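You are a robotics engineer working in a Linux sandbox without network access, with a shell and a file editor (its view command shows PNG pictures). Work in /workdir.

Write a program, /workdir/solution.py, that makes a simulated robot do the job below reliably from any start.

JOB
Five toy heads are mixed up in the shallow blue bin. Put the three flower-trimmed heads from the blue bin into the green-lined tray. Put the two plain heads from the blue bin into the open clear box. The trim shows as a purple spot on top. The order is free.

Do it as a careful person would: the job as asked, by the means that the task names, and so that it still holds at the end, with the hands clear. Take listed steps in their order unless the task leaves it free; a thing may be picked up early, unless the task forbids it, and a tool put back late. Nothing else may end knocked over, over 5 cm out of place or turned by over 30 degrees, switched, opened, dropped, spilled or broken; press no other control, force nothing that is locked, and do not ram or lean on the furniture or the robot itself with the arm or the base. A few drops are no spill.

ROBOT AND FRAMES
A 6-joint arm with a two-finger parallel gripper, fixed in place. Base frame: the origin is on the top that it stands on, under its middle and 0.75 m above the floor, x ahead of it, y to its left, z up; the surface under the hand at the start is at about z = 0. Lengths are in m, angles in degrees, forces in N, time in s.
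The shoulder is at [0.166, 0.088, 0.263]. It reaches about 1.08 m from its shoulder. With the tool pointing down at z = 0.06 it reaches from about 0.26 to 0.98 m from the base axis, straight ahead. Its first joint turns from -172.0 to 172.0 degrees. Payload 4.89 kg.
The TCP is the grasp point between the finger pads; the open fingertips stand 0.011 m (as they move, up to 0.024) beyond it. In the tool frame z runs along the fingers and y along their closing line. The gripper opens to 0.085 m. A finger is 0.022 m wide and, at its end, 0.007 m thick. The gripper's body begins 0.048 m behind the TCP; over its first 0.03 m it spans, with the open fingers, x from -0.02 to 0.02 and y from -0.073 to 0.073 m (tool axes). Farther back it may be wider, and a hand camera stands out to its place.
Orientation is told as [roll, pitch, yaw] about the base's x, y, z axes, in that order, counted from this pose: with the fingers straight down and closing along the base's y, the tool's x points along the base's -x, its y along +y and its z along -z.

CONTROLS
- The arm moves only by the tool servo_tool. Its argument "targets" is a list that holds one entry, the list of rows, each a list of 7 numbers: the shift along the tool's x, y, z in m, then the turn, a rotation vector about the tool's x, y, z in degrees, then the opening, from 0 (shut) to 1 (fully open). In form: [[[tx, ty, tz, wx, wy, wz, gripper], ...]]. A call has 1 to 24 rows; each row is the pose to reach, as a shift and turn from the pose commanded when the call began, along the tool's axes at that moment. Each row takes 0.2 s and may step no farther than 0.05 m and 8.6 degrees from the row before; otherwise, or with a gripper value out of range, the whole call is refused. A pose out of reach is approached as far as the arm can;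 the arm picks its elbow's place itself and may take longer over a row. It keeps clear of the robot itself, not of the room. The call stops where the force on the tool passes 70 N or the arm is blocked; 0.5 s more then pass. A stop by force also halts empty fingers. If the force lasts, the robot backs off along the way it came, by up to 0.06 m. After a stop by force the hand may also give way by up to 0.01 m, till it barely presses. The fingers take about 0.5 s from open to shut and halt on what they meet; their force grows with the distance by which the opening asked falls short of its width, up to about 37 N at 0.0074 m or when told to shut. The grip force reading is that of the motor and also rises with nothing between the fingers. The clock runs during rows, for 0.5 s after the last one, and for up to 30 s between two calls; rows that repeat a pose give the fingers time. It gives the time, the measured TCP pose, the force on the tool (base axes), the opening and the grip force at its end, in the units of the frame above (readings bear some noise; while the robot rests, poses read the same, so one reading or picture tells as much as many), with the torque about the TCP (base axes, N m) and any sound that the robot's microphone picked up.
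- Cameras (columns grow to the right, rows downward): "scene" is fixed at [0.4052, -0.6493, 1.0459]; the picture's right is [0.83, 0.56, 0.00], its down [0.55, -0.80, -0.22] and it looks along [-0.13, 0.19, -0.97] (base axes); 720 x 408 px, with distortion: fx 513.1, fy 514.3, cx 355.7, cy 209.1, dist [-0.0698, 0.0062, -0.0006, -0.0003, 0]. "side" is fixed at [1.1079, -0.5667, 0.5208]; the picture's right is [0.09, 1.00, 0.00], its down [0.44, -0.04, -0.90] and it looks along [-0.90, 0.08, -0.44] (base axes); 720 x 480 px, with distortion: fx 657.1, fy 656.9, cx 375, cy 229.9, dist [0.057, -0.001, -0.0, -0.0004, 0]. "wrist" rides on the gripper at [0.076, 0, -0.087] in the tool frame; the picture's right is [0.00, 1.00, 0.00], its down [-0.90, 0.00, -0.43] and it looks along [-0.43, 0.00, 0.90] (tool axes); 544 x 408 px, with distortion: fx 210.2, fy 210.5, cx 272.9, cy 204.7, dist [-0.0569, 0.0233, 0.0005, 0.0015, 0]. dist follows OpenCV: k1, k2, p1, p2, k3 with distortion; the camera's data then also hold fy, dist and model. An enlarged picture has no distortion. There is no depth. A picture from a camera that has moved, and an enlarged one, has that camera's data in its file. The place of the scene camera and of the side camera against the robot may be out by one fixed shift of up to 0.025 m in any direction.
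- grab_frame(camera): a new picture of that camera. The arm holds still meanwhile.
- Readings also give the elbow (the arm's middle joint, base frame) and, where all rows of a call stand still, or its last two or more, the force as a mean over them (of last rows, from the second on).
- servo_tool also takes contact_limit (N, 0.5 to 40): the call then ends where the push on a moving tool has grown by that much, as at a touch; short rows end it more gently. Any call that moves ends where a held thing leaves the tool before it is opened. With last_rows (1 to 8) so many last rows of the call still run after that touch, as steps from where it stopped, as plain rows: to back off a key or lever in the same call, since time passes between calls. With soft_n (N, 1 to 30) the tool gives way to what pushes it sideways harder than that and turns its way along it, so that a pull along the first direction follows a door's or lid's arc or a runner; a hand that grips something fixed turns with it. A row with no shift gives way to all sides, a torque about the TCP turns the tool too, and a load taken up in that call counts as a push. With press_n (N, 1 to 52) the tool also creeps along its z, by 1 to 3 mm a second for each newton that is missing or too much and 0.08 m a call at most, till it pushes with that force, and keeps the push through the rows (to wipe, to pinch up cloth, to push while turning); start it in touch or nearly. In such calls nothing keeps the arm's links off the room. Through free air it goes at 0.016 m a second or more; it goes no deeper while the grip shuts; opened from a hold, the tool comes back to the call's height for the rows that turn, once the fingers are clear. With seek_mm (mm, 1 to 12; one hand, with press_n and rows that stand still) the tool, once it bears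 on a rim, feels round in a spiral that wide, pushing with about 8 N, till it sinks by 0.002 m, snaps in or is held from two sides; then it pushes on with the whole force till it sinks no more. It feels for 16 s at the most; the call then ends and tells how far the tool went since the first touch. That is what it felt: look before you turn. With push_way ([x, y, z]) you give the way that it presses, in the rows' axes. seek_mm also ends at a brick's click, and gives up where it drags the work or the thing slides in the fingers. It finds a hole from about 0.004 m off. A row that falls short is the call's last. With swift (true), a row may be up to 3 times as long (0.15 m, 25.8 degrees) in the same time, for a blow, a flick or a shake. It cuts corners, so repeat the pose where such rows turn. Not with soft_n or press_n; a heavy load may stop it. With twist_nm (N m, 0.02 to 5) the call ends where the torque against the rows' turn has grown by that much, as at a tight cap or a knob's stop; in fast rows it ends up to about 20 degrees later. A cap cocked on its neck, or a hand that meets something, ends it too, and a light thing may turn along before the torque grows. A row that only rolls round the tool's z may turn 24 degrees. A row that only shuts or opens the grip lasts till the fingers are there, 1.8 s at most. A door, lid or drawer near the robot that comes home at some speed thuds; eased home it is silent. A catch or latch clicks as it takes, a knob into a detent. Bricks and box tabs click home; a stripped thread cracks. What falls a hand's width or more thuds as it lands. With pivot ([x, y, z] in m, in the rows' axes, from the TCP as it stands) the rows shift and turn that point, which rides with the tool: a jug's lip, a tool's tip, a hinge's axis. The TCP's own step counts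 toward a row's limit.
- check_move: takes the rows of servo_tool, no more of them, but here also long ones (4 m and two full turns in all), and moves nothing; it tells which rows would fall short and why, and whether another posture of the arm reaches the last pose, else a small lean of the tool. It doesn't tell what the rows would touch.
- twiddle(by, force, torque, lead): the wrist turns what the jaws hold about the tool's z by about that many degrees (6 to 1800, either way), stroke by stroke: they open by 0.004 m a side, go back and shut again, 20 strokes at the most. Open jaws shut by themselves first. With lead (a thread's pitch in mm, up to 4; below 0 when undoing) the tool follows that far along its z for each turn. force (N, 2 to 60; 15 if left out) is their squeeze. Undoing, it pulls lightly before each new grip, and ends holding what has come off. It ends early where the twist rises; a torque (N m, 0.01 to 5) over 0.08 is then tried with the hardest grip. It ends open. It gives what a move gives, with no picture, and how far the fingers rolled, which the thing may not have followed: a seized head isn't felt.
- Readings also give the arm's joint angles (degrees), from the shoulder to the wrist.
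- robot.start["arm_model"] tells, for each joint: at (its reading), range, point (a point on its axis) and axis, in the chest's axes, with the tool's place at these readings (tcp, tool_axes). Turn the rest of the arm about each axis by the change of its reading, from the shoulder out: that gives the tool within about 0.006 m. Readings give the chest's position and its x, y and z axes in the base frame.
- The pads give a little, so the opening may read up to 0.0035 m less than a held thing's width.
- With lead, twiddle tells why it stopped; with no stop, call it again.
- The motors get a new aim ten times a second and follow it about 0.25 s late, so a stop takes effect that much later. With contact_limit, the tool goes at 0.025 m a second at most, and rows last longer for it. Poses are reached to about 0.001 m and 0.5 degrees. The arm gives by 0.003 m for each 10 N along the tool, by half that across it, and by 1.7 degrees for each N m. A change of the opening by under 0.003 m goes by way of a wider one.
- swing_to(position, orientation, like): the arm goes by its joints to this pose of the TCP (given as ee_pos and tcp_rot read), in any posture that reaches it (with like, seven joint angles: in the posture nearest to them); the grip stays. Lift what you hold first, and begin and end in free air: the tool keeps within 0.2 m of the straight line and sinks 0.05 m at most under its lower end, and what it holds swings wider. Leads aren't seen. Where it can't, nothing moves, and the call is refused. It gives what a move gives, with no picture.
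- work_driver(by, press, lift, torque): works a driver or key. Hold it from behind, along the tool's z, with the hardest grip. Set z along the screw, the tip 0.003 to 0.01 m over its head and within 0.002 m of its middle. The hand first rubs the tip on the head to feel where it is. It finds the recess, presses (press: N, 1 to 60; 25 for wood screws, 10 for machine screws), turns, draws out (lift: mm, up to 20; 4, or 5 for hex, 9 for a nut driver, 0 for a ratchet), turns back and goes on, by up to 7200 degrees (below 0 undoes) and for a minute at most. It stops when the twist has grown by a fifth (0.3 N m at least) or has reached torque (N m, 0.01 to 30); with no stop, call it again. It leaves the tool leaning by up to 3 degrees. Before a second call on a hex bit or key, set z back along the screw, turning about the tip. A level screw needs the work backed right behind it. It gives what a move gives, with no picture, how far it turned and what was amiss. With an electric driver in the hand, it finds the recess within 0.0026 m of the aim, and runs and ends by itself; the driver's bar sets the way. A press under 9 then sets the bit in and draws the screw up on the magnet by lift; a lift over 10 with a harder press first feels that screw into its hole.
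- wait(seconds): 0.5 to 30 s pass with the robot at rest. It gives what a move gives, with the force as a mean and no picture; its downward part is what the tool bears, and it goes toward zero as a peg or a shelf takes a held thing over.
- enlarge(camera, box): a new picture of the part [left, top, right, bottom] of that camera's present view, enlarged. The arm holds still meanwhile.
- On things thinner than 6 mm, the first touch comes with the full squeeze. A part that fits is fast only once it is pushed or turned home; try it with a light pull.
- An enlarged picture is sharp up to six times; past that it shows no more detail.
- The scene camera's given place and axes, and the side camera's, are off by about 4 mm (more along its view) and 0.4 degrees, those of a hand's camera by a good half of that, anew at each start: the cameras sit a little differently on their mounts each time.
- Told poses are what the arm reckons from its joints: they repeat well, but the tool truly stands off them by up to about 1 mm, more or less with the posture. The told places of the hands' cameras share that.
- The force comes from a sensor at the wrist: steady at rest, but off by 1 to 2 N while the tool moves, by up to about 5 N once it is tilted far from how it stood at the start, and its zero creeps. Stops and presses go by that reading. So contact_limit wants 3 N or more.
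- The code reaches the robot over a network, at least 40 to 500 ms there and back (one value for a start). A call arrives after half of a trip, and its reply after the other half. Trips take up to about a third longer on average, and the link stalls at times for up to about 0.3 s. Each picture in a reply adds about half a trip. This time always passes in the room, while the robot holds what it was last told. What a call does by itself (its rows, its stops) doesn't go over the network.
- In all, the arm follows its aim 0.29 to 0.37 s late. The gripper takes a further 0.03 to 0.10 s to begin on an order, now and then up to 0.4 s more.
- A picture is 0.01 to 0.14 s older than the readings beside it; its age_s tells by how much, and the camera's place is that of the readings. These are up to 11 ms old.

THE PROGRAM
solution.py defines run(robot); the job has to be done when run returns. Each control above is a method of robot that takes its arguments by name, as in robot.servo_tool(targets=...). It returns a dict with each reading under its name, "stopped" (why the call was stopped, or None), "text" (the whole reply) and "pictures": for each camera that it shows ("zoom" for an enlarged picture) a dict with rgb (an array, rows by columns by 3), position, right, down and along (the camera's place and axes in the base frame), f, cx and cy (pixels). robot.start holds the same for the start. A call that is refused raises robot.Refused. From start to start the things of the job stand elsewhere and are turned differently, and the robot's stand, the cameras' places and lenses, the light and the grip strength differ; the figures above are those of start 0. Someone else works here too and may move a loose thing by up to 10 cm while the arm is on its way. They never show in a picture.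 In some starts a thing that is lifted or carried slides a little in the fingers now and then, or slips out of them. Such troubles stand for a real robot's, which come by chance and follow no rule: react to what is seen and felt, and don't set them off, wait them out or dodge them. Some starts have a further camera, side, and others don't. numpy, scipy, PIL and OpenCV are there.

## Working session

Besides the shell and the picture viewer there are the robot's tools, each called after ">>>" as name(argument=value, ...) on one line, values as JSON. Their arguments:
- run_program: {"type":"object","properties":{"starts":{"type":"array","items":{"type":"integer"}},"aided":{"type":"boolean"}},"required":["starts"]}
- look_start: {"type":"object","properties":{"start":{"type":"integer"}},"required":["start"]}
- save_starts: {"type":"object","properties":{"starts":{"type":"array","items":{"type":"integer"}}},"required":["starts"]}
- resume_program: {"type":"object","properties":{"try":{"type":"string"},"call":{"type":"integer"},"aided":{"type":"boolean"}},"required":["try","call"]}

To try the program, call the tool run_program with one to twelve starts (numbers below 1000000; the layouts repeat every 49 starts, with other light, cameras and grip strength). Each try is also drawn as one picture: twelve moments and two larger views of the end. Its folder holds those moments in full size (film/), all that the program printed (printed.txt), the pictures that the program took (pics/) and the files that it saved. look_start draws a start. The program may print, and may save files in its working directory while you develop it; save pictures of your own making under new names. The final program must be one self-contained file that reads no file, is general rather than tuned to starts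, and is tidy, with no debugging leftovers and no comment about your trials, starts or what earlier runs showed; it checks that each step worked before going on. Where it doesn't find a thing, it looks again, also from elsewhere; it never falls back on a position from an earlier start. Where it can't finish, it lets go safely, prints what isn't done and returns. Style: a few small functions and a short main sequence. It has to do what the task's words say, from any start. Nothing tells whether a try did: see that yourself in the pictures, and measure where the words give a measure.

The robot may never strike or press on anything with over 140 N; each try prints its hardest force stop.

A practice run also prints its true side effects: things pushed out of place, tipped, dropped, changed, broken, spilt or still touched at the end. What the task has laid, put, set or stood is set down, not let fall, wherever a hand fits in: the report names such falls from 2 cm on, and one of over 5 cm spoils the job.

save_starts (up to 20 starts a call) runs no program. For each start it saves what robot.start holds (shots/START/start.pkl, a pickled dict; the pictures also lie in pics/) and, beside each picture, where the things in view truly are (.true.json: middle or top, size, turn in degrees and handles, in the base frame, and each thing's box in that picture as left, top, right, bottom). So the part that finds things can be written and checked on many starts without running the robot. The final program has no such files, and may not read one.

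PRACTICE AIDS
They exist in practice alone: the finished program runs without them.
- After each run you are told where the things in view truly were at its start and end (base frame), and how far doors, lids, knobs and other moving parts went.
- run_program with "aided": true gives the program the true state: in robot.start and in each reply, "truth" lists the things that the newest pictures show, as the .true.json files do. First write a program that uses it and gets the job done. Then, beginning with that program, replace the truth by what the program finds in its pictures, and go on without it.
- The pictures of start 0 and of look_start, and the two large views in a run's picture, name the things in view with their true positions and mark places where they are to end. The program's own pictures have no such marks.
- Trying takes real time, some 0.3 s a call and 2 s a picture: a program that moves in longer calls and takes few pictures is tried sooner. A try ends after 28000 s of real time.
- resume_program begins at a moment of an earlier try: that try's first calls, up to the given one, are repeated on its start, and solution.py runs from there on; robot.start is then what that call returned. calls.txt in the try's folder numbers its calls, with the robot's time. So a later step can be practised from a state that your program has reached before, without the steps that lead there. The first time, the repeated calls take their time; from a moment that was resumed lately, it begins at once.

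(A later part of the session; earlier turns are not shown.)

>>> run_program(starts=[100,101,102,103], aided=true)

```text
start 100: the program ran to its end; ended at 461 s after 173 calls; force stops 0; side effects: none; picture: runs/010_start100/film.png
truly, at the start (base frame, m): flower-trimmed head middle [0.932, -0.293, 0.016], turned -46.0 degrees; green-lined tray middle [0.585, -0.413, 0.013], turned -59.0 degrees; flower-trimmed head middle [1.033, -0.203, 0.015], turned -46.0 degrees; flower-trimmed head middle [1.003, -0.278, 0.016], turned -45.0 degrees; plain toy head middle [0.974, -0.352, 0.013], turned -45.0 degrees; sample box middle [0.823, 0.069, 0.03], turned 55.0 degrees; plain toy head middle [0.962, -0.219, 0.014], turned -45.0 degrees; desk fan vanes middle [0.433, 0.33, 0.265], turned to 0.0 degrees (shut 0.0, open 180.0); desk fan middle [0.419, 0.369, 0.2], turned 20.0 degrees; desk fan speed dial middle [0.443, 0.303, 0.047], turned to 0.0 degrees (shut 0.0, open 120.0); bench scale tare button middle [0.655, 0.223, 0.019], slid to -0.0 (shut 0.0, open 0.002); bench scale middle [0.633, 0.124, 0.009], turned 135.0 degrees; desk fan plug middle [0.18, 0.322, 0.1], turned 45.0 degrees; bear cub figure middle [0.429, -0.075, 0.042], turned 73.0 degrees; bear cub figure middle [0.396, -0.061, 0.035], turned 5.0 degrees; bear cub figure middle [0.381, -0.055, 0.025], turned 86.0 degrees
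truly, at the end (base frame, m): flower-trimmed head middle [0.633, -0.473, 0.016], turned 56.0 degrees; green-lined tray middle [0.585, -0.413, 0.013], turned -59.0 degrees; flower-trimmed head middle [0.431, -0.417, 0.017], turned 78.0 degrees; flower-trimmed head middle [0.55, -0.53, 0.015], turned 137.0 degrees; plain toy head middle [0.842, 0.081, 0.013], turned -136.0 degrees; sample box middle [0.824, 0.07, 0.03], turned 55.0 degrees; plain toy head middle [0.824, 0.093, 0.013], turned 64.0 degrees; flask lid middle [0.751, -0.317, 0.197], turned -45.0 degrees; vacuum flask middle [0.751, -0.317, 0.1], turned -45.0 degrees; shallow bin middle [0.974, -0.265, 0.039], turned -22.0 degrees; liner sheet middle [0.985, -0.268, 0.014], its own corners [[0.845, -0.354, 0.004], [1.011, -0.42, 0.053], [1.108, -0.177, 0.057], [0.941, -0.111, 0.005]], 93% lying open; tyre bag middle [0.739, -0.164, 0.025]; plastic flower middle [0.792, -0.338, 0.002], turned -29.0 degrees; plain toy head middle [0.903, -0.43, 0.031], turned 135.0 degrees; plain toy head middle [0.875, -0.415, 0.019], turned -12.0 degrees; plain toy head middle [0.88, -0.433, 0.028], turned 78.0 degrees
truly, parts that move: desk fan vanes turns from 0 (shut) to 180 (open) degrees: 0 at the start, 0 to 0 on the way, 0 at the end; desk fan speed dial turns from 0 (shut) to 120 (open) degrees: 0 at the start, 0 to 0 on the way, 0 at the end; bench scale tare button slides from 0 (shut) to 2 (open) mm: -0 at the start, -0 to -0 on the way, -0 at the end
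owed [0, 0]
t 460 cpu 21 pics 40 drawn 2

start 101: the program ran to its end; ended at 435 s after 170 calls; force stops 0; side effects: none; picture: runs/010_start101/film.png
truly, at the start (base frame, m): flower-trimmed head middle [0.932, -0.293, 0.016], turned -46.0 degrees; green-lined tray middle [0.586, -0.413, 0.013], turned -59.0 degrees; flower-trimmed head middle [1.033, -0.203, 0.015], turned -46.0 degrees; flower-trimmed head middle [1.003, -0.278, 0.016], turned -45.0 degrees; plain toy head middle [0.974, -0.352, 0.013], turned -45.0 degrees; sample box middle [0.899, 0.027, 0.03], turned -54.0 degrees; plain toy head middle [0.962, -0.218, 0.014], turned -45.0 degrees; bear cub figure middle [0.449, -0.095, 0.04], turned 80.0 degrees; bear cub figure middle [0.429, -0.075, 0.042], turned 73.0 degrees; bear cub figure middle [0.418, -0.092, 0.043], turned 123.0 degrees; bear cub figure middle [0.421, -0.113, 0.042], turned -31.0 degrees; bear cub figure middle [0.45, -0.147, 0.041], turned -30.0 degrees; bear cub figure middle [0.457, -0.109, 0.033], turned -72.0 degrees; bear cub figure middle [0.459, -0.128, 0.033], turned -114.0 degrees; bear cub figure middle [0.417, -0.157, 0.047], turned 4.0 degrees; bear cub figure middle [0.465, -0.162, 0.038], turned 123.0 degrees
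truly, at the end (base frame, m): flower-trimmed head middle [0.449, -0.412, 0.015], turned 117.0 degrees; green-lined tray middle [0.586, -0.413, 0.013], turned -59.0 degrees; flower-trimmed head middle [0.637, -0.476, 0.015], turned -18.0 degrees; flower-trimmed head middle [0.56, -0.537, 0.016], turned -172.0 degrees; plain toy head middle [0.918, 0.014, 0.013], turned -105.0 degrees; sample box middle [0.899, 0.027, 0.03], turned -54.0 degrees; plain toy head middle [0.9, 0.002, 0.013], turned 132.0 degrees; flask lid middle [0.751, -0.316, 0.197], turned -45.0 degrees; vacuum flask middle [0.751, -0.316, 0.1], turned -45.0 degrees; shallow bin middle [0.974, -0.265, 0.039], turned -21.0 degrees; liner sheet middle [0.985, -0.268, 0.014], its own corners [[0.845, -0.355, 0.004], [1.011, -0.42, 0.054], [1.107, -0.177, 0.056], [0.941, -0.111, 0.005]], 93% lying open; tyre bag middle [0.739, -0.164, 0.025]; plastic flower middle [0.792, -0.338, 0.002], turned -29.0 degrees; plain toy head middle [0.904, -0.43, 0.031], turned 135.0 degrees; plain toy head middle [0.875, -0.415, 0.019], turned -12.0 degrees; plain toy head middle [0.88, -0.432, 0.028], turned 78.0 degrees
truly, parts that move: bench scale tare button slides from 0 (shut) to 2 (open) mm: -0 at the start, -0 to -0 on the way, -0 at the end
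  stop step:box/pick/lower/move/send [0.9353, -0.3343, 0.0308] 0.038 stopped in row 5: the force on the tool changed by as much as was aske 369.4
owed [0, 0]
t 435 cpu 21 pics 40 drawn 2

start 102: the program ran to its end; ended at 412 s after 154 calls; force stops 0; side effects: none; picture: runs/010_start102/film.png
truly, at the start (base frame, m): flower-trimmed head middle [0.516, -0.398, 0.016], turned -1.0 degrees; green-lined tray middle [0.356, -0.728, 0.013], turned -14.0 degrees; flower-trimmed head middle [0.524, -0.264, 0.015], turned -1.0 degrees; flower-trimmed head middle [0.556, -0.337, 0.016], turned 0.0 degrees; plain toy head middle [0.587, -0.411, 0.013], turned 0.0 degrees; sample box middle [0.239, -0.291, 0.03], turned 138.0 degrees; plain toy head middle [0.485, -0.324, 0.014], turned 0.0 degrees; flask lid middle [0.405, -0.543, 0.197], turned 0.0 degrees; vacuum flask middle [0.405, -0.543, 0.1], turned 0.0 degrees; tyre bag middle [0.288, -0.443, 0.025]; shallow bin middle [0.528, -0.348, 0.039], turned 24.0 degrees; liner sheet middle [0.538, -0.343, 0.013], its own corners [[0.5, -0.503, 0.005], [0.664, -0.431, 0.054], [0.559, -0.192, 0.052], [0.396, -0.263, 0.005]], 93% lying open; plastic flower middle [0.449, -0.529, 0.002], turned 16.0 degrees; flower-trimmed head middle [0.313, -0.582, 0.016], turned -37.0 degrees; flower-trimmed head middle [0.352, -0.591, 0.013], turned -16.0 degrees; flower-trimmed head middle [0.375, -0.595, 0.017], turned -155.0 degrees
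truly, at the end (base frame, m): flower-trimmed head middle [0.259, -0.83, 0.015], turned -129.0 degrees; green-lined tray middle [0.356, -0.728, 0.013], turned -14.0 degrees; flower-trimmed head middle [0.433, -0.738, 0.015], turned 162.0 degrees; flower-trimmed head middle [0.409, -0.847, 0.015], turned -39.0 degrees; plain toy head middle [0.262, -0.296, 0.013], turned 17.0 degrees; sample box middle [0.239, -0.291, 0.03], turned 138.0 degrees; plain toy head middle [0.248, -0.311, 0.013], turned -163.0 degrees; flask lid middle [0.405, -0.543, 0.197], turned 0.0 degrees; tyre bag middle [0.288, -0.443, 0.025]; vacuum flask middle [0.405, -0.543, 0.1], turned 0.0 degrees; shallow bin middle [0.528, -0.348, 0.039], turned 23.0 degrees; bench scale middle [0.01, -0.315, 0.009], turned 180.0 degrees; flower-trimmed head middle [0.313, -0.582, 0.016], turned -37.0 degrees; flower-trimmed head middle [0.295, -0.588, 0.015], turned -118.0 degrees; liner sheet middle [0.538, -0.342, 0.014], its own corners [[0.5, -0.502, 0.005], [0.664, -0.431, 0.053], [0.56, -0.192, 0.056], [0.396, -0.262, 0.005]], 93% lying open; flower-trimmed head middle [0.352, -0.591, 0.013], turned -16.0 degrees
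truly, parts that move: dial turns from 0 (shut) to 355 (open) degrees: 0 at the start, 0 to 0 on the way, 0 at the end; bench scale tare button slides from 0 (shut) to 2 (open) mm: -0 at the start, -0 to -0 on the way, -0 at the end
owed [0, 0]
t 411 cpu 25 pics 43 drawn 0

start 103: the program ran to its end; ended at 417 s after 171 calls; force stops 0; side effects: none; picture: runs/010_start103/film.png
truly, at the start (base frame, m): flower-trimmed head middle [0.932, -0.293, 0.016], turned -46.0 degrees; green-lined tray middle [0.586, -0.413, 0.013], turned -59.0 degrees; flower-trimmed head middle [1.033, -0.203, 0.015], turned -46.0 degrees; flower-trimmed head middle [1.003, -0.278, 0.016], turned -45.0 degrees; plain toy head middle [0.974, -0.352, 0.013], turned -45.0 degrees; sample box middle [0.856, 0.019, 0.03], turned -119.0 degrees; plain toy head middle [0.962, -0.218, 0.014], turned -45.0 degrees; desk fan vanes middle [0.433, 0.33, 0.265], turned to 0.0 degrees (shut 0.0, open 180.0); bear cub figure middle [0.429, -0.075, 0.042], turned 73.0 degrees; bear cub figure middle [0.396, -0.061, 0.035], turned 5.0 degrees; bear cub figure middle [0.418, -0.092, 0.043], turned 123.0 degrees; bear cub figure middle [0.449, -0.095, 0.04], turned 80.0 degrees; bear cub figure middle [0.381, -0.055, 0.025], turned 86.0 degrees; bear cub figure middle [0.422, -0.067, 0.024], turned -73.0 degrees; bear cub figure middle [0.405, -0.054, 0.023], turned 104.0 degrees; bear cub figure middle [0.421, -0.113, 0.042], turned -31.0 degrees
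truly, at the end (base frame, m): flower-trimmed head middle [0.449, -0.411, 0.015], turned 118.0 degrees; green-lined tray middle [0.586, -0.413, 0.013], turned -59.0 degrees; flower-trimmed head middle [0.637, -0.491, 0.016], turned 166.0 degrees; flower-trimmed head middle [0.547, -0.521, 0.013], turned -172.0 degrees; plain toy head middle [0.856, -0.006, 0.013], turned -169.0 degrees; sample box middle [0.856, 0.019, 0.03], turned -119.0 degrees; plain toy head middle [0.835, 0.009, 0.013], turned 76.0 degrees; flask lid middle [0.751, -0.316, 0.197], turned -45.0 degrees; vacuum flask middle [0.751, -0.316, 0.1], turned -45.0 degrees; shallow bin middle [0.975, -0.266, 0.039], turned -21.0 degrees; liner sheet middle [0.985, -0.269, 0.013], its own corners [[0.847, -0.356, 0.005], [1.013, -0.42, 0.054], [1.107, -0.176, 0.054], [0.94, -0.113, 0.005]], 93% lying open; tyre bag middle [0.739, -0.164, 0.025]; plastic flower middle [0.792, -0.338, 0.002], turned -29.0 degrees; plain toy head middle [0.904, -0.43, 0.031], turned 135.0 degrees; plain toy head middle [0.875, -0.415, 0.019], turned -12.0 degrees; plain toy head middle [0.88, -0.432, 0.028], turned 78.0 degrees
truly, parts that move: desk fan vanes turns from 0 (shut) to 180 (open) degrees: 0 at the start, 0 to 0 on the way, 0 at the end; bench scale tare button slides from 0 (shut) to 2 (open) mm: -0 at the start, -0 to -0 on the way, -0 at the end
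owed [0, 0]
t 417 cpu 22 pics 40 drawn 2
```

>>> run_program(starts=[104,105,106,107,108,109,110,111,112,113,114,115], aided=true)

```text
start 104: the program ran to its end; ended at 402 s after 158 calls; force stops 0; side effects: none; picture: runs/011_start104/film.png
truly, at the start (base frame, m): flower-trimmed head middle [0.516, -0.398, 0.016], turned -1.0 degrees; green-lined tray middle [0.356, -0.728, 0.013], turned -14.0 degrees; flower-trimmed head middle [0.524, -0.264, 0.015], turned -1.0 degrees; flower-trimmed head middle [0.556, -0.337, 0.016], turned 0.0 degrees; plain toy head middle [0.587, -0.411, 0.013], turned 0.0 degrees; sample box middle [0.241, -0.296, 0.03], turned -129.0 degrees; plain toy head middle [0.485, -0.324, 0.014], turned 0.0 degrees; shallow bin middle [0.528, -0.348, 0.039], turned 24.0 degrees; liner sheet middle [0.538, -0.343, 0.013], its own corners [[0.5, -0.503, 0.005], [0.664, -0.431, 0.054], [0.559, -0.192, 0.052], [0.396, -0.263, 0.005]], 93% lying open
truly, at the end (base frame, m): flower-trimmed head middle [0.407, -0.84, 0.015], turned -54.0 degrees; green-lined tray middle [0.356, -0.728, 0.013], turned -14.0 degrees; flower-trimmed head middle [0.439, -0.735, 0.015], turned 99.0 degrees; flower-trimmed head middle [0.258, -0.828, 0.015], turned -126.0 degrees; plain toy head middle [0.262, -0.288, 0.013], turned 70.0 degrees; sample box middle [0.241, -0.296, 0.03], turned -129.0 degrees; plain toy head middle [0.245, -0.273, 0.013], turned 114.0 degrees; flask lid middle [0.405, -0.543, 0.197], turned 0.0 degrees; tyre bag middle [0.288, -0.443, 0.025]; vacuum flask middle [0.405, -0.543, 0.1], turned 0.0 degrees; shallow bin middle [0.528, -0.348, 0.039], turned 24.0 degrees; bench scale middle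 [0.01, -0.315, 0.009], turned 180.0 degrees; flower-trimmed head middle [0.313, -0.582, 0.016], turned -37.0 degrees; flower-trimmed head middle [0.295, -0.588, 0.015], turned -118.0 degrees; flower-trimmed head middle [0.352, -0.591, 0.013], turned -16.0 degrees; liner sheet middle [0.538, -0.342, 0.014], its own corners [[0.5, -0.502, 0.004], [0.664, -0.431, 0.053], [0.559, -0.192, 0.056], [0.396, -0.262, 0.006]], 93% lying open
truly, parts that move: dial turns from 0 (shut) to 355 (open) degrees: 0 at the start, 0 to 0 on the way, 0 at the end; bench scale tare button slides from 0 (shut) to 2 (open) mm: -0 at the start, -0 to -0 on the way, -0 at the end
  stop step:box/put:box/lower/move/send [0.2599, -0.2869, 0.0288] 0.0241 stopped in row 5: the force on the tool changed by as much as was aske 394.2
owed [0, 0]
t 402 cpu 34 pics 44 drawn 0

start 105: the program ran to its end; ended at 391 s after 155 calls; force stops 0; side effects: none; picture: runs/011_start105/film.png
truly, at the start (base frame, m): flower-trimmed head middle [0.516, -0.398, 0.016], turned -1.0 degrees; green-lined tray middle [0.356, -0.728, 0.013], turned -14.0 degrees; flower-trimmed head middle [0.524, -0.264, 0.015], turned -1.0 degrees; flower-trimmed head middle [0.556, -0.337, 0.016], turned 0.0 degrees; plain toy head middle [0.587, -0.411, 0.013], turned 0.0 degrees; sample box middle [0.228, -0.272, 0.03], turned -29.0 degrees; plain toy head middle [0.485, -0.324, 0.014], turned 0.0 degrees; flask lid middle [0.405, -0.543, 0.197], turned 0.0 degrees; shallow bin middle [0.528, -0.348, 0.039], turned 24.0 degrees; liner sheet middle [0.538, -0.343, 0.013], its own corners [[0.5, -0.503, 0.005], [0.664, -0.431, 0.054], [0.559, -0.192, 0.052], [0.396, -0.263, 0.005]],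 93% lying open; vacuum flask middle [0.405, -0.543, 0.1], turned 0.0 degrees; tyre bag middle [0.288, -0.443, 0.025]; plain toy head middle [0.593, -0.515, 0.031], turned 180.0 degrees
truly, at the end (base frame, m): flower-trimmed head middle [0.44, -0.737, 0.015], turned -52.0 degrees; green-lined tray middle [0.356, -0.728, 0.013], turned -14.0 degrees; flower-trimmed head middle [0.261, -0.829, 0.015], turned -66.0 degrees; flower-trimmed head middle [0.411, -0.836, 0.015], turned -57.0 degrees; plain toy head middle [0.251, -0.273, 0.013], turned 92.0 degrees; sample box middle [0.228, -0.272, 0.03], turned -29.0 degrees; plain toy head middle [0.24, -0.295, 0.015], turned -148.0 degrees; flask lid middle [0.405, -0.543, 0.197], turned 0.0 degrees; tyre bag middle [0.288, -0.443, 0.025]; vacuum flask middle [0.405, -0.543, 0.1], turned 0.0 degrees; bench scale middle [0.01, -0.315, 0.009], turned 180.0 degrees; shallow bin middle [0.528, -0.348, 0.039], turned 24.0 degrees; flower-trimmed head middle [0.313, -0.582, 0.016], turned -37.0 degrees; flower-trimmed head middle [0.295, -0.588, 0.015], turned -118.0 degrees; liner sheet middle [0.538, -0.343, 0.013], its own corners [[0.5, -0.503, 0.004], [0.664, -0.431, 0.054], [0.56, -0.192, 0.055], [0.396, -0.263, 0.005]], 93% lying open; flower-trimmed head middle [0.352, -0.591, 0.013], turned -16.0 degrees
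truly, parts that move: dial turns from 0 (shut) to 355 (open) degrees: 0 at the start, 0 to 0 on the way, 0 at the end; bench scale tare button slides from 0 (shut) to 2 (open) mm: -0 at the start, -0 to -0 on the way, -0 at the end
  stop step:box/put:box/lower/move/send [0.2399, -0.2904, 0.0289] 0.0208 stopped in row 5: the force on the tool changed by as much as was aske 327.8
owed [0, 0]
t 391 cpu 34 pics 43 drawn 0

start 106: the program ran to its end; ended at 431 s after 157 calls; force stops 0; side effects: none; picture: runs/011_start106/film.png
truly, at the start (base frame, m): flower-trimmed head middle [0.516, -0.398, 0.016], turned -1.0 degrees; green-lined tray middle [0.356, -0.728, 0.013], turned -14.0 degrees; flower-trimmed head middle [0.524, -0.264, 0.015], turned -1.0 degrees; flower-trimmed head middle [0.556, -0.337, 0.016], turned 0.0 degrees; plain toy head middle [0.587, -0.411, 0.013], turned 0.0 degrees; sample box middle [0.197, -0.301, 0.03], turned 47.0 degrees; plain toy head middle [0.485, -0.324, 0.014], turned 0.0 degrees; shallow bin middle [0.528, -0.348, 0.039], turned 24.0 degrees; dial middle [0.85, -0.205, 0.048], turned to 0.0 degrees (shut 0.0, open 355.0)
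truly, at the end (base frame, m): flower-trimmed head middle [0.441, -0.735, 0.015], turned -39.0 degrees; green-lined tray middle [0.356, -0.728, 0.013], turned -14.0 degrees; flower-trimmed head middle [0.423, -0.809, 0.015], turned 13.0 degrees; flower-trimmed head middle [0.412, -0.85, 0.015], turned -38.0 degrees; plain toy head middle [0.203, -0.279, 0.013], turned 163.0 degrees; sample box middle [0.197, -0.301, 0.03], turned 47.0 degrees; plain toy head middle [0.225, -0.294, 0.013], turned 104.0 degrees; flask lid middle [0.405, -0.543, 0.197], turned 0.0 degrees; tyre bag middle [0.288, -0.443, 0.025]; bench scale middle [0.01, -0.315, 0.009], turned 180.0 degrees; vacuum flask middle [0.405, -0.543, 0.1], turned 0.0 degrees; bear cub figure middle [0.119, -0.597, 0.027], turned -25.0 degrees; flower-trimmed head middle [0.313, -0.582, 0.016], turned -37.0 degrees; flower-trimmed head middle [0.295, -0.588, 0.015], turned -118.0 degrees; bear cub figure middle [0.119, -0.612, 0.036], turned -140.0 degrees; bench scale tare button middle [-0.045, -0.229, 0.019], slid to -0.0 (shut 0.0, open 0.002)
truly, parts that move: dial turns from 0 (shut) to 355 (open) degrees: 0 at the start, 0 to 0 on the way, 0 at the end; bench scale tare button slides from 0 (shut) to 2 (open) mm: -0 at the start, -0 to -0 on the way, -0 at the end
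  stop step:box/put:box/lower/move/send [0.2053, -0.2817, 0.0302] 0.0212 stopped in row 5: the force on the tool changed by as much as was aske 415.2
owed [0, 0]
t 430 cpu 33 pics 43 drawn 0

start 107: the program ran to its end; ended at 377 s after 154 calls; force stops 0; side effects: none; picture: runs/011_start107/film.png
truly, at the start (base frame, m): flower-trimmed head middle [0.516, -0.398, 0.016], turned -1.0 degrees; green-lined tray middle [0.356, -0.728, 0.013], turned -14.0 degrees; flower-trimmed head middle [0.524, -0.264, 0.015], turned -1.0 degrees; flower-trimmed head middle [0.556, -0.337, 0.016], turned 0.0 degrees; plain toy head middle [0.587, -0.411, 0.013], turned 0.0 degrees; sample box middle [0.163, -0.405, 0.03], turned 95.0 degrees; plain toy head middle [0.485, -0.324, 0.014], turned 0.0 degrees; shallow bin middle [0.528, -0.348, 0.039], turned 24.0 degrees; liner sheet middle [0.538, -0.343, 0.013], its own corners [[0.5, -0.503, 0.005], [0.664, -0.431, 0.054], [0.559, -0.192, 0.052], [0.396, -0.263, 0.005]], 93% lying open; flask lid middle [0.405, -0.543, 0.197], turned 0.0 degrees; dial middle [0.85, -0.205, 0.048], turned to 0.0 degrees (shut 0.0, open 355.0); plain toy head middle [0.593, -0.515, 0.031], turned 180.0 degrees; vacuum flask middle [0.405, -0.543, 0.1], turned 0.0 degrees; plain toy head middle [0.609, -0.529, 0.035], turned -105.0 degrees; plain toy head middle [0.562, -0.525, 0.019], turned 33.0 degrees; plain toy head middle [0.629, -0.526, 0.036], turned -114.0 degrees
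truly, at the end (base frame, m): flower-trimmed head middle [0.258, -0.832, 0.015], turned -144.0 degrees; green-lined tray middle [0.356, -0.728, 0.013], turned -14.0 degrees; flower-trimmed head middle [0.441, -0.734, 0.015], turned 14.0 degrees; flower-trimmed head middle [0.409, -0.846, 0.015], turned -37.0 degrees; plain toy head middle [0.152, -0.386, 0.013], turned -65.0 degrees; sample box middle [0.163, -0.405, 0.03], turned 95.0 degrees; plain toy head middle [0.174, -0.382, 0.013], turned 154.0 degrees; flask lid middle [0.405, -0.543, 0.197], turned 0.0 degrees; tyre bag middle [0.288, -0.443, 0.025]; bear cub figure middle [0.119, -0.597, 0.027], turned -25.0 degrees; bear cub figure middle [0.119, -0.612, 0.036], turned -140.0 degrees; bear cub figure middle [0.144, -0.64, 0.048], turned 48.0 degrees; bear cub figure middle [0.097, -0.609, 0.031], turned -14.0 degrees; bear cub figure middle [0.139, -0.596, 0.015], turned -90.0 degrees; bear cub figure middle [0.113, -0.631, 0.035], turned 25.0 degrees; vacuum flask middle [0.405, -0.543, 0.1], turned 0.0 degrees
truly, parts that move: dial turns from 0 (shut) to 355 (open) degrees: 0 at the start, 0 to 0 on the way, 0 at the end
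owed [0, 0]
t 377 cpu 34 pics 43 drawn 0

start 108: the program ran to its end; ended at 416 s after 172 calls; force stops 0; side effects: none; picture: runs/011_start108/film.png
truly, at the start (base frame, m): flower-trimmed head middle [0.932, -0.293, 0.016], turned -46.0 degrees; green-lined tray middle [0.586, -0.413, 0.013], turned -59.0 degrees; flower-trimmed head middle [1.033, -0.203, 0.015], turned -46.0 degrees; flower-trimmed head middle [1.003, -0.278, 0.016], turned -45.0 degrees; plain toy head middle [0.974, -0.352, 0.013], turned -45.0 degrees; sample box middle [0.894, 0.025, 0.03], turned 40.0 degrees; plain toy head middle [0.962, -0.218, 0.014], turned -45.0 degrees; bear cub figure middle [0.498, -0.2, 0.048], turned 3.0 degrees; bear cub figure middle [0.409, -0.186, 0.053], turned -149.0 degrees; bear cub figure middle [0.454, -0.227, 0.042], turned 138.0 degrees; flask lid middle [0.751, -0.316, 0.197], turned -45.0 degrees; bear cub figure middle [0.442, -0.189, 0.04], turned -31.0 degrees; bear cub figure middle [0.465, -0.162, 0.038], turned 123.0 degrees; bear cub figure middle [0.417, -0.157, 0.047], turned 4.0 degrees; bear cub figure middle [0.45, -0.147, 0.041], turned -30.0 degrees; bear cub figure middle [0.5, -0.164, 0.036], turned 175.0 degrees
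truly, at the end (base frame, m): flower-trimmed head middle [0.45, -0.413, 0.015], turned 126.0 degrees; green-lined tray middle [0.586, -0.413, 0.013], turned -59.0 degrees; flower-trimmed head middle [0.632, -0.484, 0.015], turned -22.0 degrees; flower-trimmed head middle [0.557, -0.534, 0.015], turned 124.0 degrees; plain toy head middle [0.902, 0.045, 0.013], turned -12.0 degrees; sample box middle [0.894, 0.025, 0.03], turned 40.0 degrees; plain toy head middle [0.919, 0.029, 0.013], turned -129.0 degrees; flask lid middle [0.751, -0.316, 0.197], turned -45.0 degrees; vacuum flask middle [0.751, -0.316, 0.1], turned -45.0 degrees; shallow bin middle [0.974, -0.265, 0.039], turned -22.0 degrees; liner sheet middle [0.985, -0.268, 0.014], its own corners [[0.845, -0.354, 0.004], [1.011, -0.42, 0.053], [1.108, -0.178, 0.055], [0.942, -0.111, 0.005]], 93% lying open; tyre bag middle [0.739, -0.164, 0.025]; plastic flower middle [0.792, -0.338, 0.002], turned -29.0 degrees; plain toy head middle [0.904, -0.43, 0.031], turned 135.0 degrees; plain toy head middle [0.875, -0.415, 0.019], turned -12.0 degrees; plain toy head middle [0.88, -0.432, 0.028], turned 78.0 degrees
truly, parts that move: bench scale tare button slides from 0 (shut) to 2 (open) mm: -0 at the start, -0 to -0 on the way, -0 at the end
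  stop step:box/put:box/lower/move/send [0.916, 0.0318, 0.0314] 0.025 stopped in row 5: the force on the tool changed by as much as was aske 328.3
owed [0, 0]
t 416 cpu 29 pics 40 drawn 2

start 109: the program ran to its end; ended at 378 s after 153 calls; force stops 0; side effects: none; picture: runs/011_start109/film.png
truly, at the start (base frame, m): flower-trimmed head middle [0.516, -0.398, 0.016], turned -1.0 degrees; green-lined tray middle [0.356, -0.728, 0.013], turned -14.0 degrees; flower-trimmed head middle [0.524, -0.264, 0.015], turned -1.0 degrees; flower-trimmed head middle [0.556, -0.337, 0.016], turned 0.0 degrees; plain toy head middle [0.587, -0.411, 0.013], turned 0.0 degrees; sample box middle [0.256, -0.231, 0.03], turned -63.0 degrees; plain toy head middle [0.485, -0.324, 0.014], turned 0.0 degrees; flask lid middle [0.405, -0.543, 0.197], turned 0.0 degrees; tyre bag middle [0.288, -0.443, 0.025]; vacuum flask middle [0.405, -0.543, 0.1], turned 0.0 degrees; bear cub figure middle [0.144, -0.64, 0.048], turned 48.0 degrees; bear cub figure middle [0.119, -0.612, 0.036], turned -140.0 degrees; bear cub figure middle [0.119, -0.597, 0.027], turned -25.0 degrees; bear cub figure middle [0.154, -0.629, 0.026], turned 42.0 degrees; bear cub figure middle [0.139, -0.596, 0.015], turned -90.0 degrees; flower-trimmed head middle [0.295, -0.588, 0.015], turned -118.0 degrees
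truly, at the end (base frame, m): flower-trimmed head middle [0.437, -0.74, 0.015], turned -41.0 degrees; green-lined tray middle [0.356, -0.728, 0.013], turned -14.0 degrees; flower-trimmed head middle [0.257, -0.833, 0.015], turned -75.0 degrees; flower-trimmed head middle [0.41, -0.844, 0.015], turned -42.0 degrees; plain toy head middle [0.232, -0.224, 0.015], turned 140.0 degrees; sample box middle [0.256, -0.231, 0.03], turned -63.0 degrees; plain toy head middle [0.255, -0.207, 0.013], turned -176.0 degrees; flask lid middle [0.405, -0.543, 0.197], turned 0.0 degrees; tyre bag middle [0.288, -0.443, 0.025]; shallow bin middle [0.528, -0.348, 0.039], turned 24.0 degrees; vacuum flask middle [0.405, -0.543, 0.1], turned 0.0 degrees; liner sheet middle [0.538, -0.342, 0.014], its own corners [[0.5, -0.502, 0.004], [0.664, -0.431, 0.053], [0.559, -0.192, 0.055], [0.396, -0.263, 0.005]], 93% lying open; bench scale middle [0.01, -0.315, 0.009], turned 180.0 degrees; flower-trimmed head middle [0.315, -0.582, 0.016], turned -107.0 degrees; bench scale tare button middle [-0.045, -0.229, 0.019], slid to -0.0 (shut 0.0, open 0.002); flower-trimmed head middle [0.295, -0.588, 0.015], turned -118.0 degrees
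truly, parts that move: dial turns from 0 (shut) to 355 (open) degrees: 0 at the start, 0 to 0 on the way, 0 at the end; bench scale tare button slides from 0 (shut) to 2 (open) mm: -0 at the start, -0 to -0 on the way, -0 at the end
owed [0, 0]
t 378 cpu 34 pics 43 drawn 0

start 110: the program ran to its end; ended at 426 s after 169 calls; force stops 0; side effects: none; picture: runs/011_start110/film.png
truly, at the start (base frame, m): flower-trimmed head middle [0.932, -0.293, 0.016], turned -46.0 degrees; green-lined tray middle [0.586, -0.413, 0.013], turned -59.0 degrees; flower-trimmed head middle [1.033, -0.203, 0.015], turned -46.0 degrees; flower-trimmed head middle [1.003, -0.278, 0.016], turned -45.0 degrees; plain toy head middle [0.974, -0.352, 0.013], turned -45.0 degrees; sample box middle [0.885, 0.014, 0.03], turned -180.0 degrees; plain toy head middle [0.962, -0.218, 0.014], turned -45.0 degrees; bear cub figure middle [0.409, -0.186, 0.053], turned -149.0 degrees; bear cub figure middle [0.454, -0.227, 0.042], turned 138.0 degrees; bear cub figure middle [0.418, -0.243, 0.048], turned 155.0 degrees; bear cub figure middle [0.498, -0.2, 0.048], turned 3.0 degrees; bear cub figure middle [0.417, -0.157, 0.047], turned 4.0 degrees; bear cub figure middle [0.442, -0.189, 0.04], turned -31.0 degrees; bear cub figure middle [0.395, -0.223, 0.044], turned 40.0 degrees; bear cub figure middle [0.333, -0.203, 0.057], turned 152.0 degrees; bear cub figure middle [0.465, -0.162, 0.038], turned 123.0 degrees
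truly, at the end (base frame, m): flower-trimmed head middle [0.444, -0.419, 0.015], turned -59.0 degrees; green-lined tray middle [0.586, -0.413, 0.013], turned -59.0 degrees; flower-trimmed head middle [0.638, -0.482, 0.015], turned 159.0 degrees; flower-trimmed head middle [0.547, -0.521, 0.013], turned 174.0 degrees; plain toy head middle [0.864, 0.021, 0.013], turned -14.0 degrees; sample box middle [0.884, 0.015, 0.03], turned -180.0 degrees; plain toy head middle [0.863, -0.003, 0.013], turned -164.0 degrees; flask lid middle [0.751, -0.316, 0.197], turned -45.0 degrees; vacuum flask middle [0.751, -0.316, 0.1], turned -45.0 degrees; shallow bin middle [0.973, -0.264, 0.039], turned -22.0 degrees; liner sheet middle [0.984, -0.267, 0.014], its own corners [[0.844, -0.353, 0.004], [1.01, -0.419, 0.054], [1.107, -0.177, 0.057], [0.941, -0.11, 0.005]], 92% lying open; tyre bag middle [0.739, -0.164, 0.025]; plastic flower middle [0.792, -0.338, 0.002], turned -29.0 degrees; plain toy head middle [0.875, -0.415, 0.019], turned -12.0 degrees; plain toy head middle [0.904, -0.43, 0.031], turned 135.0 degrees; plain toy head middle [0.88, -0.432, 0.028], turned 78.0 degrees
truly, parts that move: bench scale tare button slides from 0 (shut) to 2 (open) mm: -0 at the start, -0 to -0 on the way, -0 at the end
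owed [0, 0]
t 426 cpu 28 pics 40 drawn 2

start 111: the program ran to its end; ended at 422 s after 171 calls; force stops 0; side effects: none; picture: runs/011_start111/film.png
truly, at the start (base frame, m): flower-trimmed head middle [0.932, -0.293, 0.016], turned -46.0 degrees; green-lined tray middle [0.586, -0.413, 0.013], turned -59.0 degrees; flower-trimmed head middle [1.033, -0.203, 0.015], turned -46.0 degrees; flower-trimmed head middle [1.003, -0.278, 0.016], turned -45.0 degrees; plain toy head middle [0.974, -0.352, 0.013], turned -45.0 degrees; sample box middle [0.786, 0.016, 0.03], turned 59.0 degrees; plain toy head middle [0.962, -0.218, 0.014], turned -45.0 degrees; bear cub figure middle [0.347, -0.326, 0.043], turned -104.0 degrees; bear cub figure middle [0.317, -0.325, 0.039], turned -136.0 degrees; bear cub figure middle [0.315, -0.35, 0.038], turned 133.0 degrees; bear cub figure middle [0.277, -0.334, 0.042], turned -47.0 degrees; bear cub figure middle [0.366, -0.276, 0.047], turned 126.0 degrees; bear cub figure middle [0.302, -0.306, 0.041], turned -50.0 degrees; bear cub figure middle [0.331, -0.367, 0.033], turned -133.0 degrees; bear cub figure middle [0.374, -0.294, 0.042], turned 48.0 degrees; bear cub figure middle [0.36, -0.32, 0.031], turned 161.0 degrees
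truly, at the end (base frame, m): flower-trimmed head middle [0.634, -0.475, 0.015], turned -152.0 degrees; green-lined tray middle [0.586, -0.413, 0.013], turned -59.0 degrees; flower-trimmed head middle [0.433, -0.415, 0.016], turned 64.0 degrees; flower-trimmed head middle [0.554, -0.535, 0.015], turned 140.0 degrees; plain toy head middle [0.784, -0.005, 0.013], turned -173.0 degrees; sample box middle [0.786, 0.016, 0.03], turned 59.0 degrees; plain toy head middle [0.765, 0.005, 0.013], turned 79.0 degrees; flask lid middle [0.751, -0.316, 0.197], turned -45.0 degrees; vacuum flask middle [0.751, -0.316, 0.1], turned -45.0 degrees; shallow bin middle [0.975, -0.264, 0.039], turned -21.0 degrees; liner sheet middle [0.986, -0.267, 0.013], its own corners [[0.847, -0.355, 0.004], [1.015, -0.418, 0.054], [1.106, -0.174, 0.054], [0.939, -0.111, 0.005]], 93% lying open; tyre bag middle [0.739, -0.164, 0.025]; plastic flower middle [0.792, -0.338, 0.002], turned -29.0 degrees; plain toy head middle [0.904, -0.43, 0.031], turned 135.0 degrees; plain toy head middle [0.875, -0.415, 0.019], turned -12.0 degrees; plain toy head middle [0.88, -0.432, 0.028], turned 78.0 degrees
truly, parts that move: bench scale tare button slides from 0 (shut) to 2 (open) mm: -0 at the start, -0 to -0 on the way, -0 at the end
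owed [0, 0]
t 422 cpu 29 pics 40 drawn 2

start 112: the program ran to its end; ended at 446 s after 172 calls; force stops 0; side effects: none; picture: runs/011_start112/film.png
truly, at the start (base frame, m): flower-trimmed head middle [0.932, -0.293, 0.016], turned -46.0 degrees; green-lined tray middle [0.586, -0.413, 0.013], turned -59.0 degrees; flower-trimmed head middle [1.033, -0.203, 0.015], turned -46.0 degrees; flower-trimmed head middle [1.003, -0.278, 0.016], turned -45.0 degrees; plain toy head middle [0.974, -0.352, 0.013], turned -45.0 degrees; sample box middle [0.922, 0.056, 0.03], turned -42.0 degrees; plain toy head middle [0.962, -0.218, 0.014], turned -45.0 degrees; bear cub figure middle [0.333, -0.203, 0.057], turned 152.0 degrees; crate middle [0.347, -0.23, 0.06], turned -44.0 degrees; bear cub figure middle [0.365, -0.238, 0.047], turned -82.0 degrees; bear cub figure middle [0.366, -0.276, 0.047], turned 126.0 degrees; bear cub figure middle [0.409, -0.186, 0.053], turned -149.0 degrees; bear cub figure middle [0.418, -0.243, 0.048], turned 155.0 degrees; bear cub figure middle [0.366, -0.214, 0.042], turned 167.0 degrees; bear cub figure middle [0.302, -0.256, 0.047], turned 53.0 degrees; bear cub figure middle [0.395, -0.223, 0.044], turned 40.0 degrees
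truly, at the end (base frame, m): flower-trimmed head middle [0.449, -0.413, 0.015], turned 116.0 degrees; green-lined tray middle [0.586, -0.413, 0.013], turned -59.0 degrees; flower-trimmed head middle [0.632, -0.487, 0.015], turned -19.0 degrees; flower-trimmed head middle [0.541, -0.522, 0.013], turned -159.0 degrees; plain toy head middle [0.933, 0.035, 0.013], turned 87.0 degrees; sample box middle [0.922, 0.056, 0.03], turned -42.0 degrees; plain toy head middle [0.945, 0.051, 0.013], turned -34.0 degrees; flask lid middle [0.751, -0.316, 0.197], turned -45.0 degrees; vacuum flask middle [0.751, -0.316, 0.1], turned -45.0 degrees; shallow bin middle [0.973, -0.265, 0.039], turned -22.0 degrees; liner sheet middle [0.984, -0.268, 0.013], its own corners [[0.844, -0.354, 0.004], [1.01, -0.42, 0.053], [1.106, -0.177, 0.054], [0.941, -0.111, 0.005]], 93% lying open; tyre bag middle [0.739, -0.164, 0.025]; plastic flower middle [0.792, -0.338, 0.002], turned -29.0 degrees; plain toy head middle [0.904, -0.43, 0.031], turned 135.0 degrees; plain toy head middle [0.875, -0.415, 0.019], turned -12.0 degrees; plain toy head middle [0.88, -0.432, 0.028], turned 78.0 degrees
truly, parts that move: bench scale tare button slides from 0 (shut) to 2 (open) mm: -0 at the start, -0 to -0 on the way, -0 at the end
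  stop step:box/put:box/lower/move/send [0.9423, 0.0479, 0.0324] 0.0248 stopped in row 5: the force on the tool changed by as much as was aske 360.1
owed [0, 0]
t 445 cpu 28 pics 40 drawn 2

start 113: the program ran to its end; ended at 435 s after 173 calls; force stops 0; side effects: none; picture: runs/011_start113/film.png
truly, at the start (base frame, m): flower-trimmed head middle [0.932, -0.293, 0.016], turned -46.0 degrees; green-lined tray middle [0.586, -0.413, 0.013], turned -59.0 degrees; flower-trimmed head middle [1.033, -0.203, 0.015], turned -46.0 degrees; flower-trimmed head middle [1.003, -0.278, 0.016], turned -45.0 degrees; plain toy head middle [0.974, -0.352, 0.013], turned -45.0 degrees; sample box middle [0.913, 0.066, 0.03], turned 124.0 degrees; plain toy head middle [0.962, -0.218, 0.014], turned -45.0 degrees; bear cub figure middle [0.429, -0.075, 0.042], turned 73.0 degrees; bear cub figure middle [0.449, -0.095, 0.04], turned 80.0 degrees; bear cub figure middle [0.418, -0.092, 0.043], turned 123.0 degrees; bear cub figure middle [0.421, -0.113, 0.042], turned -31.0 degrees; bear cub figure middle [0.45, -0.147, 0.041], turned -30.0 degrees; bear cub figure middle [0.457, -0.109, 0.033], turned -72.0 degrees; bear cub figure middle [0.459, -0.128, 0.033], turned -114.0 degrees; bear cub figure middle [0.417, -0.157, 0.047], turned 4.0 degrees; bear cub figure middle [0.396, -0.061, 0.035], turned 5.0 degrees
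truly, at the end (base frame, m): flower-trimmed head middle [0.449, -0.417, 0.017], turned -77.0 degrees; green-lined tray middle [0.586, -0.413, 0.013], turned -59.0 degrees; flower-trimmed head middle [0.64, -0.48, 0.015], turned 162.0 degrees; flower-trimmed head middle [0.547, -0.521, 0.013], turned -164.0 degrees; plain toy head middle [0.908, 0.089, 0.013], turned -108.0 degrees; sample box middle [0.913, 0.066, 0.03], turned 124.0 degrees; plain toy head middle [0.892, 0.075, 0.013], turned 142.0 degrees; flask lid middle [0.751, -0.316, 0.197], turned -45.0 degrees; vacuum flask middle [0.751, -0.316, 0.1], turned -45.0 degrees; shallow bin middle [0.975, -0.265, 0.039], turned -21.0 degrees; liner sheet middle [0.985, -0.268, 0.013], its own corners [[0.846, -0.355, 0.005], [1.012, -0.42, 0.054], [1.107, -0.177, 0.054], [0.941, -0.112, 0.005]], 93% lying open; tyre bag middle [0.739, -0.164, 0.025]; plastic flower middle [0.792, -0.338, 0.002], turned -29.0 degrees; plain toy head middle [0.904, -0.43, 0.031], turned 135.0 degrees; plain toy head middle [0.875, -0.415, 0.019], turned -12.0 degrees; plain toy head middle [0.88, -0.432, 0.028], turned 78.0 degrees
truly, parts that move: bench scale tare button slides from 0 (shut) to 2 (open) mm: -0 at the start, -0 to -0 on the way, -0 at the end
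owed [0, 0]
t 435 cpu 29 pics 40 drawn 2

start 114: the program ran to its end; ended at 417 s after 166 calls; force stops 0; side effects: none; picture: runs/011_start114/film.png
truly, at the start (base frame, m): flower-trimmed head middle [0.932, -0.293, 0.016], turned -46.0 degrees; green-lined tray middle [0.586, -0.413, 0.013], turned -59.0 degrees; flower-trimmed head middle [1.033, -0.203, 0.015], turned -46.0 degrees; flower-trimmed head middle [1.003, -0.278, 0.016], turned -45.0 degrees; plain toy head middle [0.974, -0.352, 0.013], turned -45.0 degrees; sample box middle [0.89, 0.019, 0.03], turned 48.0 degrees; plain toy head middle [0.962, -0.218, 0.014], turned -45.0 degrees; desk fan vanes middle [0.433, 0.33, 0.265], turned to 0.0 degrees (shut 0.0, open 180.0); bear cub figure middle [0.429, -0.075, 0.042], turned 73.0 degrees; bear cub figure middle [0.396, -0.061, 0.035], turned 5.0 degrees; bear cub figure middle [0.418, -0.092, 0.043], turned 123.0 degrees; bear cub figure middle [0.449, -0.095, 0.04], turned 80.0 degrees; bear cub figure middle [0.405, -0.054, 0.023], turned 104.0 degrees; bear cub figure middle [0.381, -0.055, 0.025], turned 86.0 degrees; bear cub figure middle [0.435, -0.086, 0.024], turned -177.0 degrees; bench scale middle [0.633, 0.124, 0.009], turned 135.0 degrees
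truly, at the end (base frame, m): flower-trimmed head middle [0.439, -0.42, 0.015], turned -62.0 degrees; green-lined tray middle [0.586, -0.413, 0.013], turned -59.0 degrees; flower-trimmed head middle [0.633, -0.476, 0.015], turned -12.0 degrees; flower-trimmed head middle [0.55, -0.528, 0.015], turned 153.0 degrees; plain toy head middle [0.868, 0.009, 0.013], turned -3.0 degrees; sample box middle [0.89, 0.019, 0.03], turned 48.0 degrees; plain toy head middle [0.884, -0.003, 0.013], turned -118.0 degrees; flask lid middle [0.751, -0.316, 0.197], turned -45.0 degrees; vacuum flask middle [0.751, -0.316, 0.1], turned -45.0 degrees; shallow bin middle [0.974, -0.266, 0.039], turned -22.0 degrees; liner sheet middle [0.984, -0.269, 0.013], its own corners [[0.844, -0.354, 0.004], [1.01, -0.421, 0.054], [1.107, -0.178, 0.054], [0.942, -0.112, 0.005]], 93% lying open; tyre bag middle [0.739, -0.164, 0.025]; plastic flower middle [0.792, -0.338, 0.002], turned -29.0 degrees; plain toy head middle [0.904, -0.43, 0.031], turned 135.0 degrees; plain toy head middle [0.875, -0.415, 0.019], turned -12.0 degrees; plain toy head middle [0.88, -0.432, 0.028], turned 78.0 degrees
truly, parts that move: desk fan vanes turns from 0 (shut) to 180 (open) degrees: 0 at the start, 0 to 0 on the way, 0 at the end; bench scale tare button slides from 0 (shut) to 2 (open) mm: -0 at the start, -0 to -0 on the way, -0 at the end
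owed [0, 0]
t 417 cpu 29 pics 40 drawn 2

start 115: the program ran to its end; ended at 380 s after 158 calls; force stops 0; side effects: none; picture: runs/011_start115/film.png
truly, at the start (base frame, m): flower-trimmed head middle [0.466, -0.398, 0.016], turned -1.0 degrees; green-lined tray middle [0.306, -0.728, 0.013], turned -14.0 degrees; flower-trimmed head middle [0.474, -0.264, 0.015], turned -1.0 degrees; flower-trimmed head middle [0.506, -0.337, 0.016], turned 0.0 degrees; plain toy head middle [0.537, -0.411, 0.013], turned 0.0 degrees; sample box middle [0.187, -0.291, 0.03], turned 77.0 degrees; plain toy head middle [0.435, -0.324, 0.014], turned 0.0 degrees; flask lid middle [0.355, -0.543, 0.197], turned 0.0 degrees; bear cub figure middle [0.094, -0.64, 0.048], turned 48.0 degrees; bear cub figure middle [0.069, -0.612, 0.036], turned -140.0 degrees; bear cub figure middle [0.069, -0.597, 0.027], turned -25.0 degrees; tyre bag middle [0.238, -0.443, 0.025]; bear cub figure middle [0.104, -0.629, 0.026], turned 42.0 degrees; bear cub figure middle [0.089, -0.596, 0.015], turned -90.0 degrees; bear cub figure middle [0.047, -0.609, 0.031], turned -14.0 degrees; bear cub figure middle [0.063, -0.631, 0.035], turned 25.0 degrees
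truly, at the end (base frame, m): flower-trimmed head middle [0.388, -0.741, 0.015], turned -40.0 degrees; green-lined tray middle [0.306, -0.728, 0.013], turned -14.0 degrees; flower-trimmed head middle [0.204, -0.829, 0.015], turned -71.0 degrees; flower-trimmed head middle [0.361, -0.844, 0.015], turned -37.0 degrees; plain toy head middle [0.17, -0.31, 0.013], turned 13.0 degrees; sample box middle [0.187, -0.291, 0.03], turned 77.0 degrees; plain toy head middle [0.195, -0.313, 0.013], turned -41.0 degrees; flask lid middle [0.355, -0.543, 0.197], turned 0.0 degrees; tyre bag middle [0.238, -0.443, 0.025]; vacuum flask middle [0.355, -0.543, 0.1], turned 0.0 degrees; bench scale middle [-0.04, -0.315, 0.009], turned 180.0 degrees; shallow bin middle [0.478, -0.348, 0.039], turned 23.0 degrees; flower-trimmed head middle [0.265, -0.582, 0.016], turned -107.0 degrees; flower-trimmed head middle [0.245, -0.588, 0.015], turned -119.0 degrees; flower-trimmed head middle [0.302, -0.591, 0.013], turned -16.0 degrees; bear cub figure middle [0.069, -0.597, 0.027], turned -25.0 degrees
truly, parts that move: dial turns from 0 (shut) to 355 (open) degrees: 0 at the start, 0 to 0 on the way, 0 at the end; bench scale tare button slides from 0 (shut) to 2 (open) mm: -0 at the start, -0 to -0 on the way, -0 at the end
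  stop step:box/put:box/lower/move/send [0.1742, -0.3097, 0.0297] 0.0208 stopped in row 5: the force on the tool changed by as much as was aske 371.7
owed [0, 0]
t 380 cpu 35 pics 45 drawn 0
```

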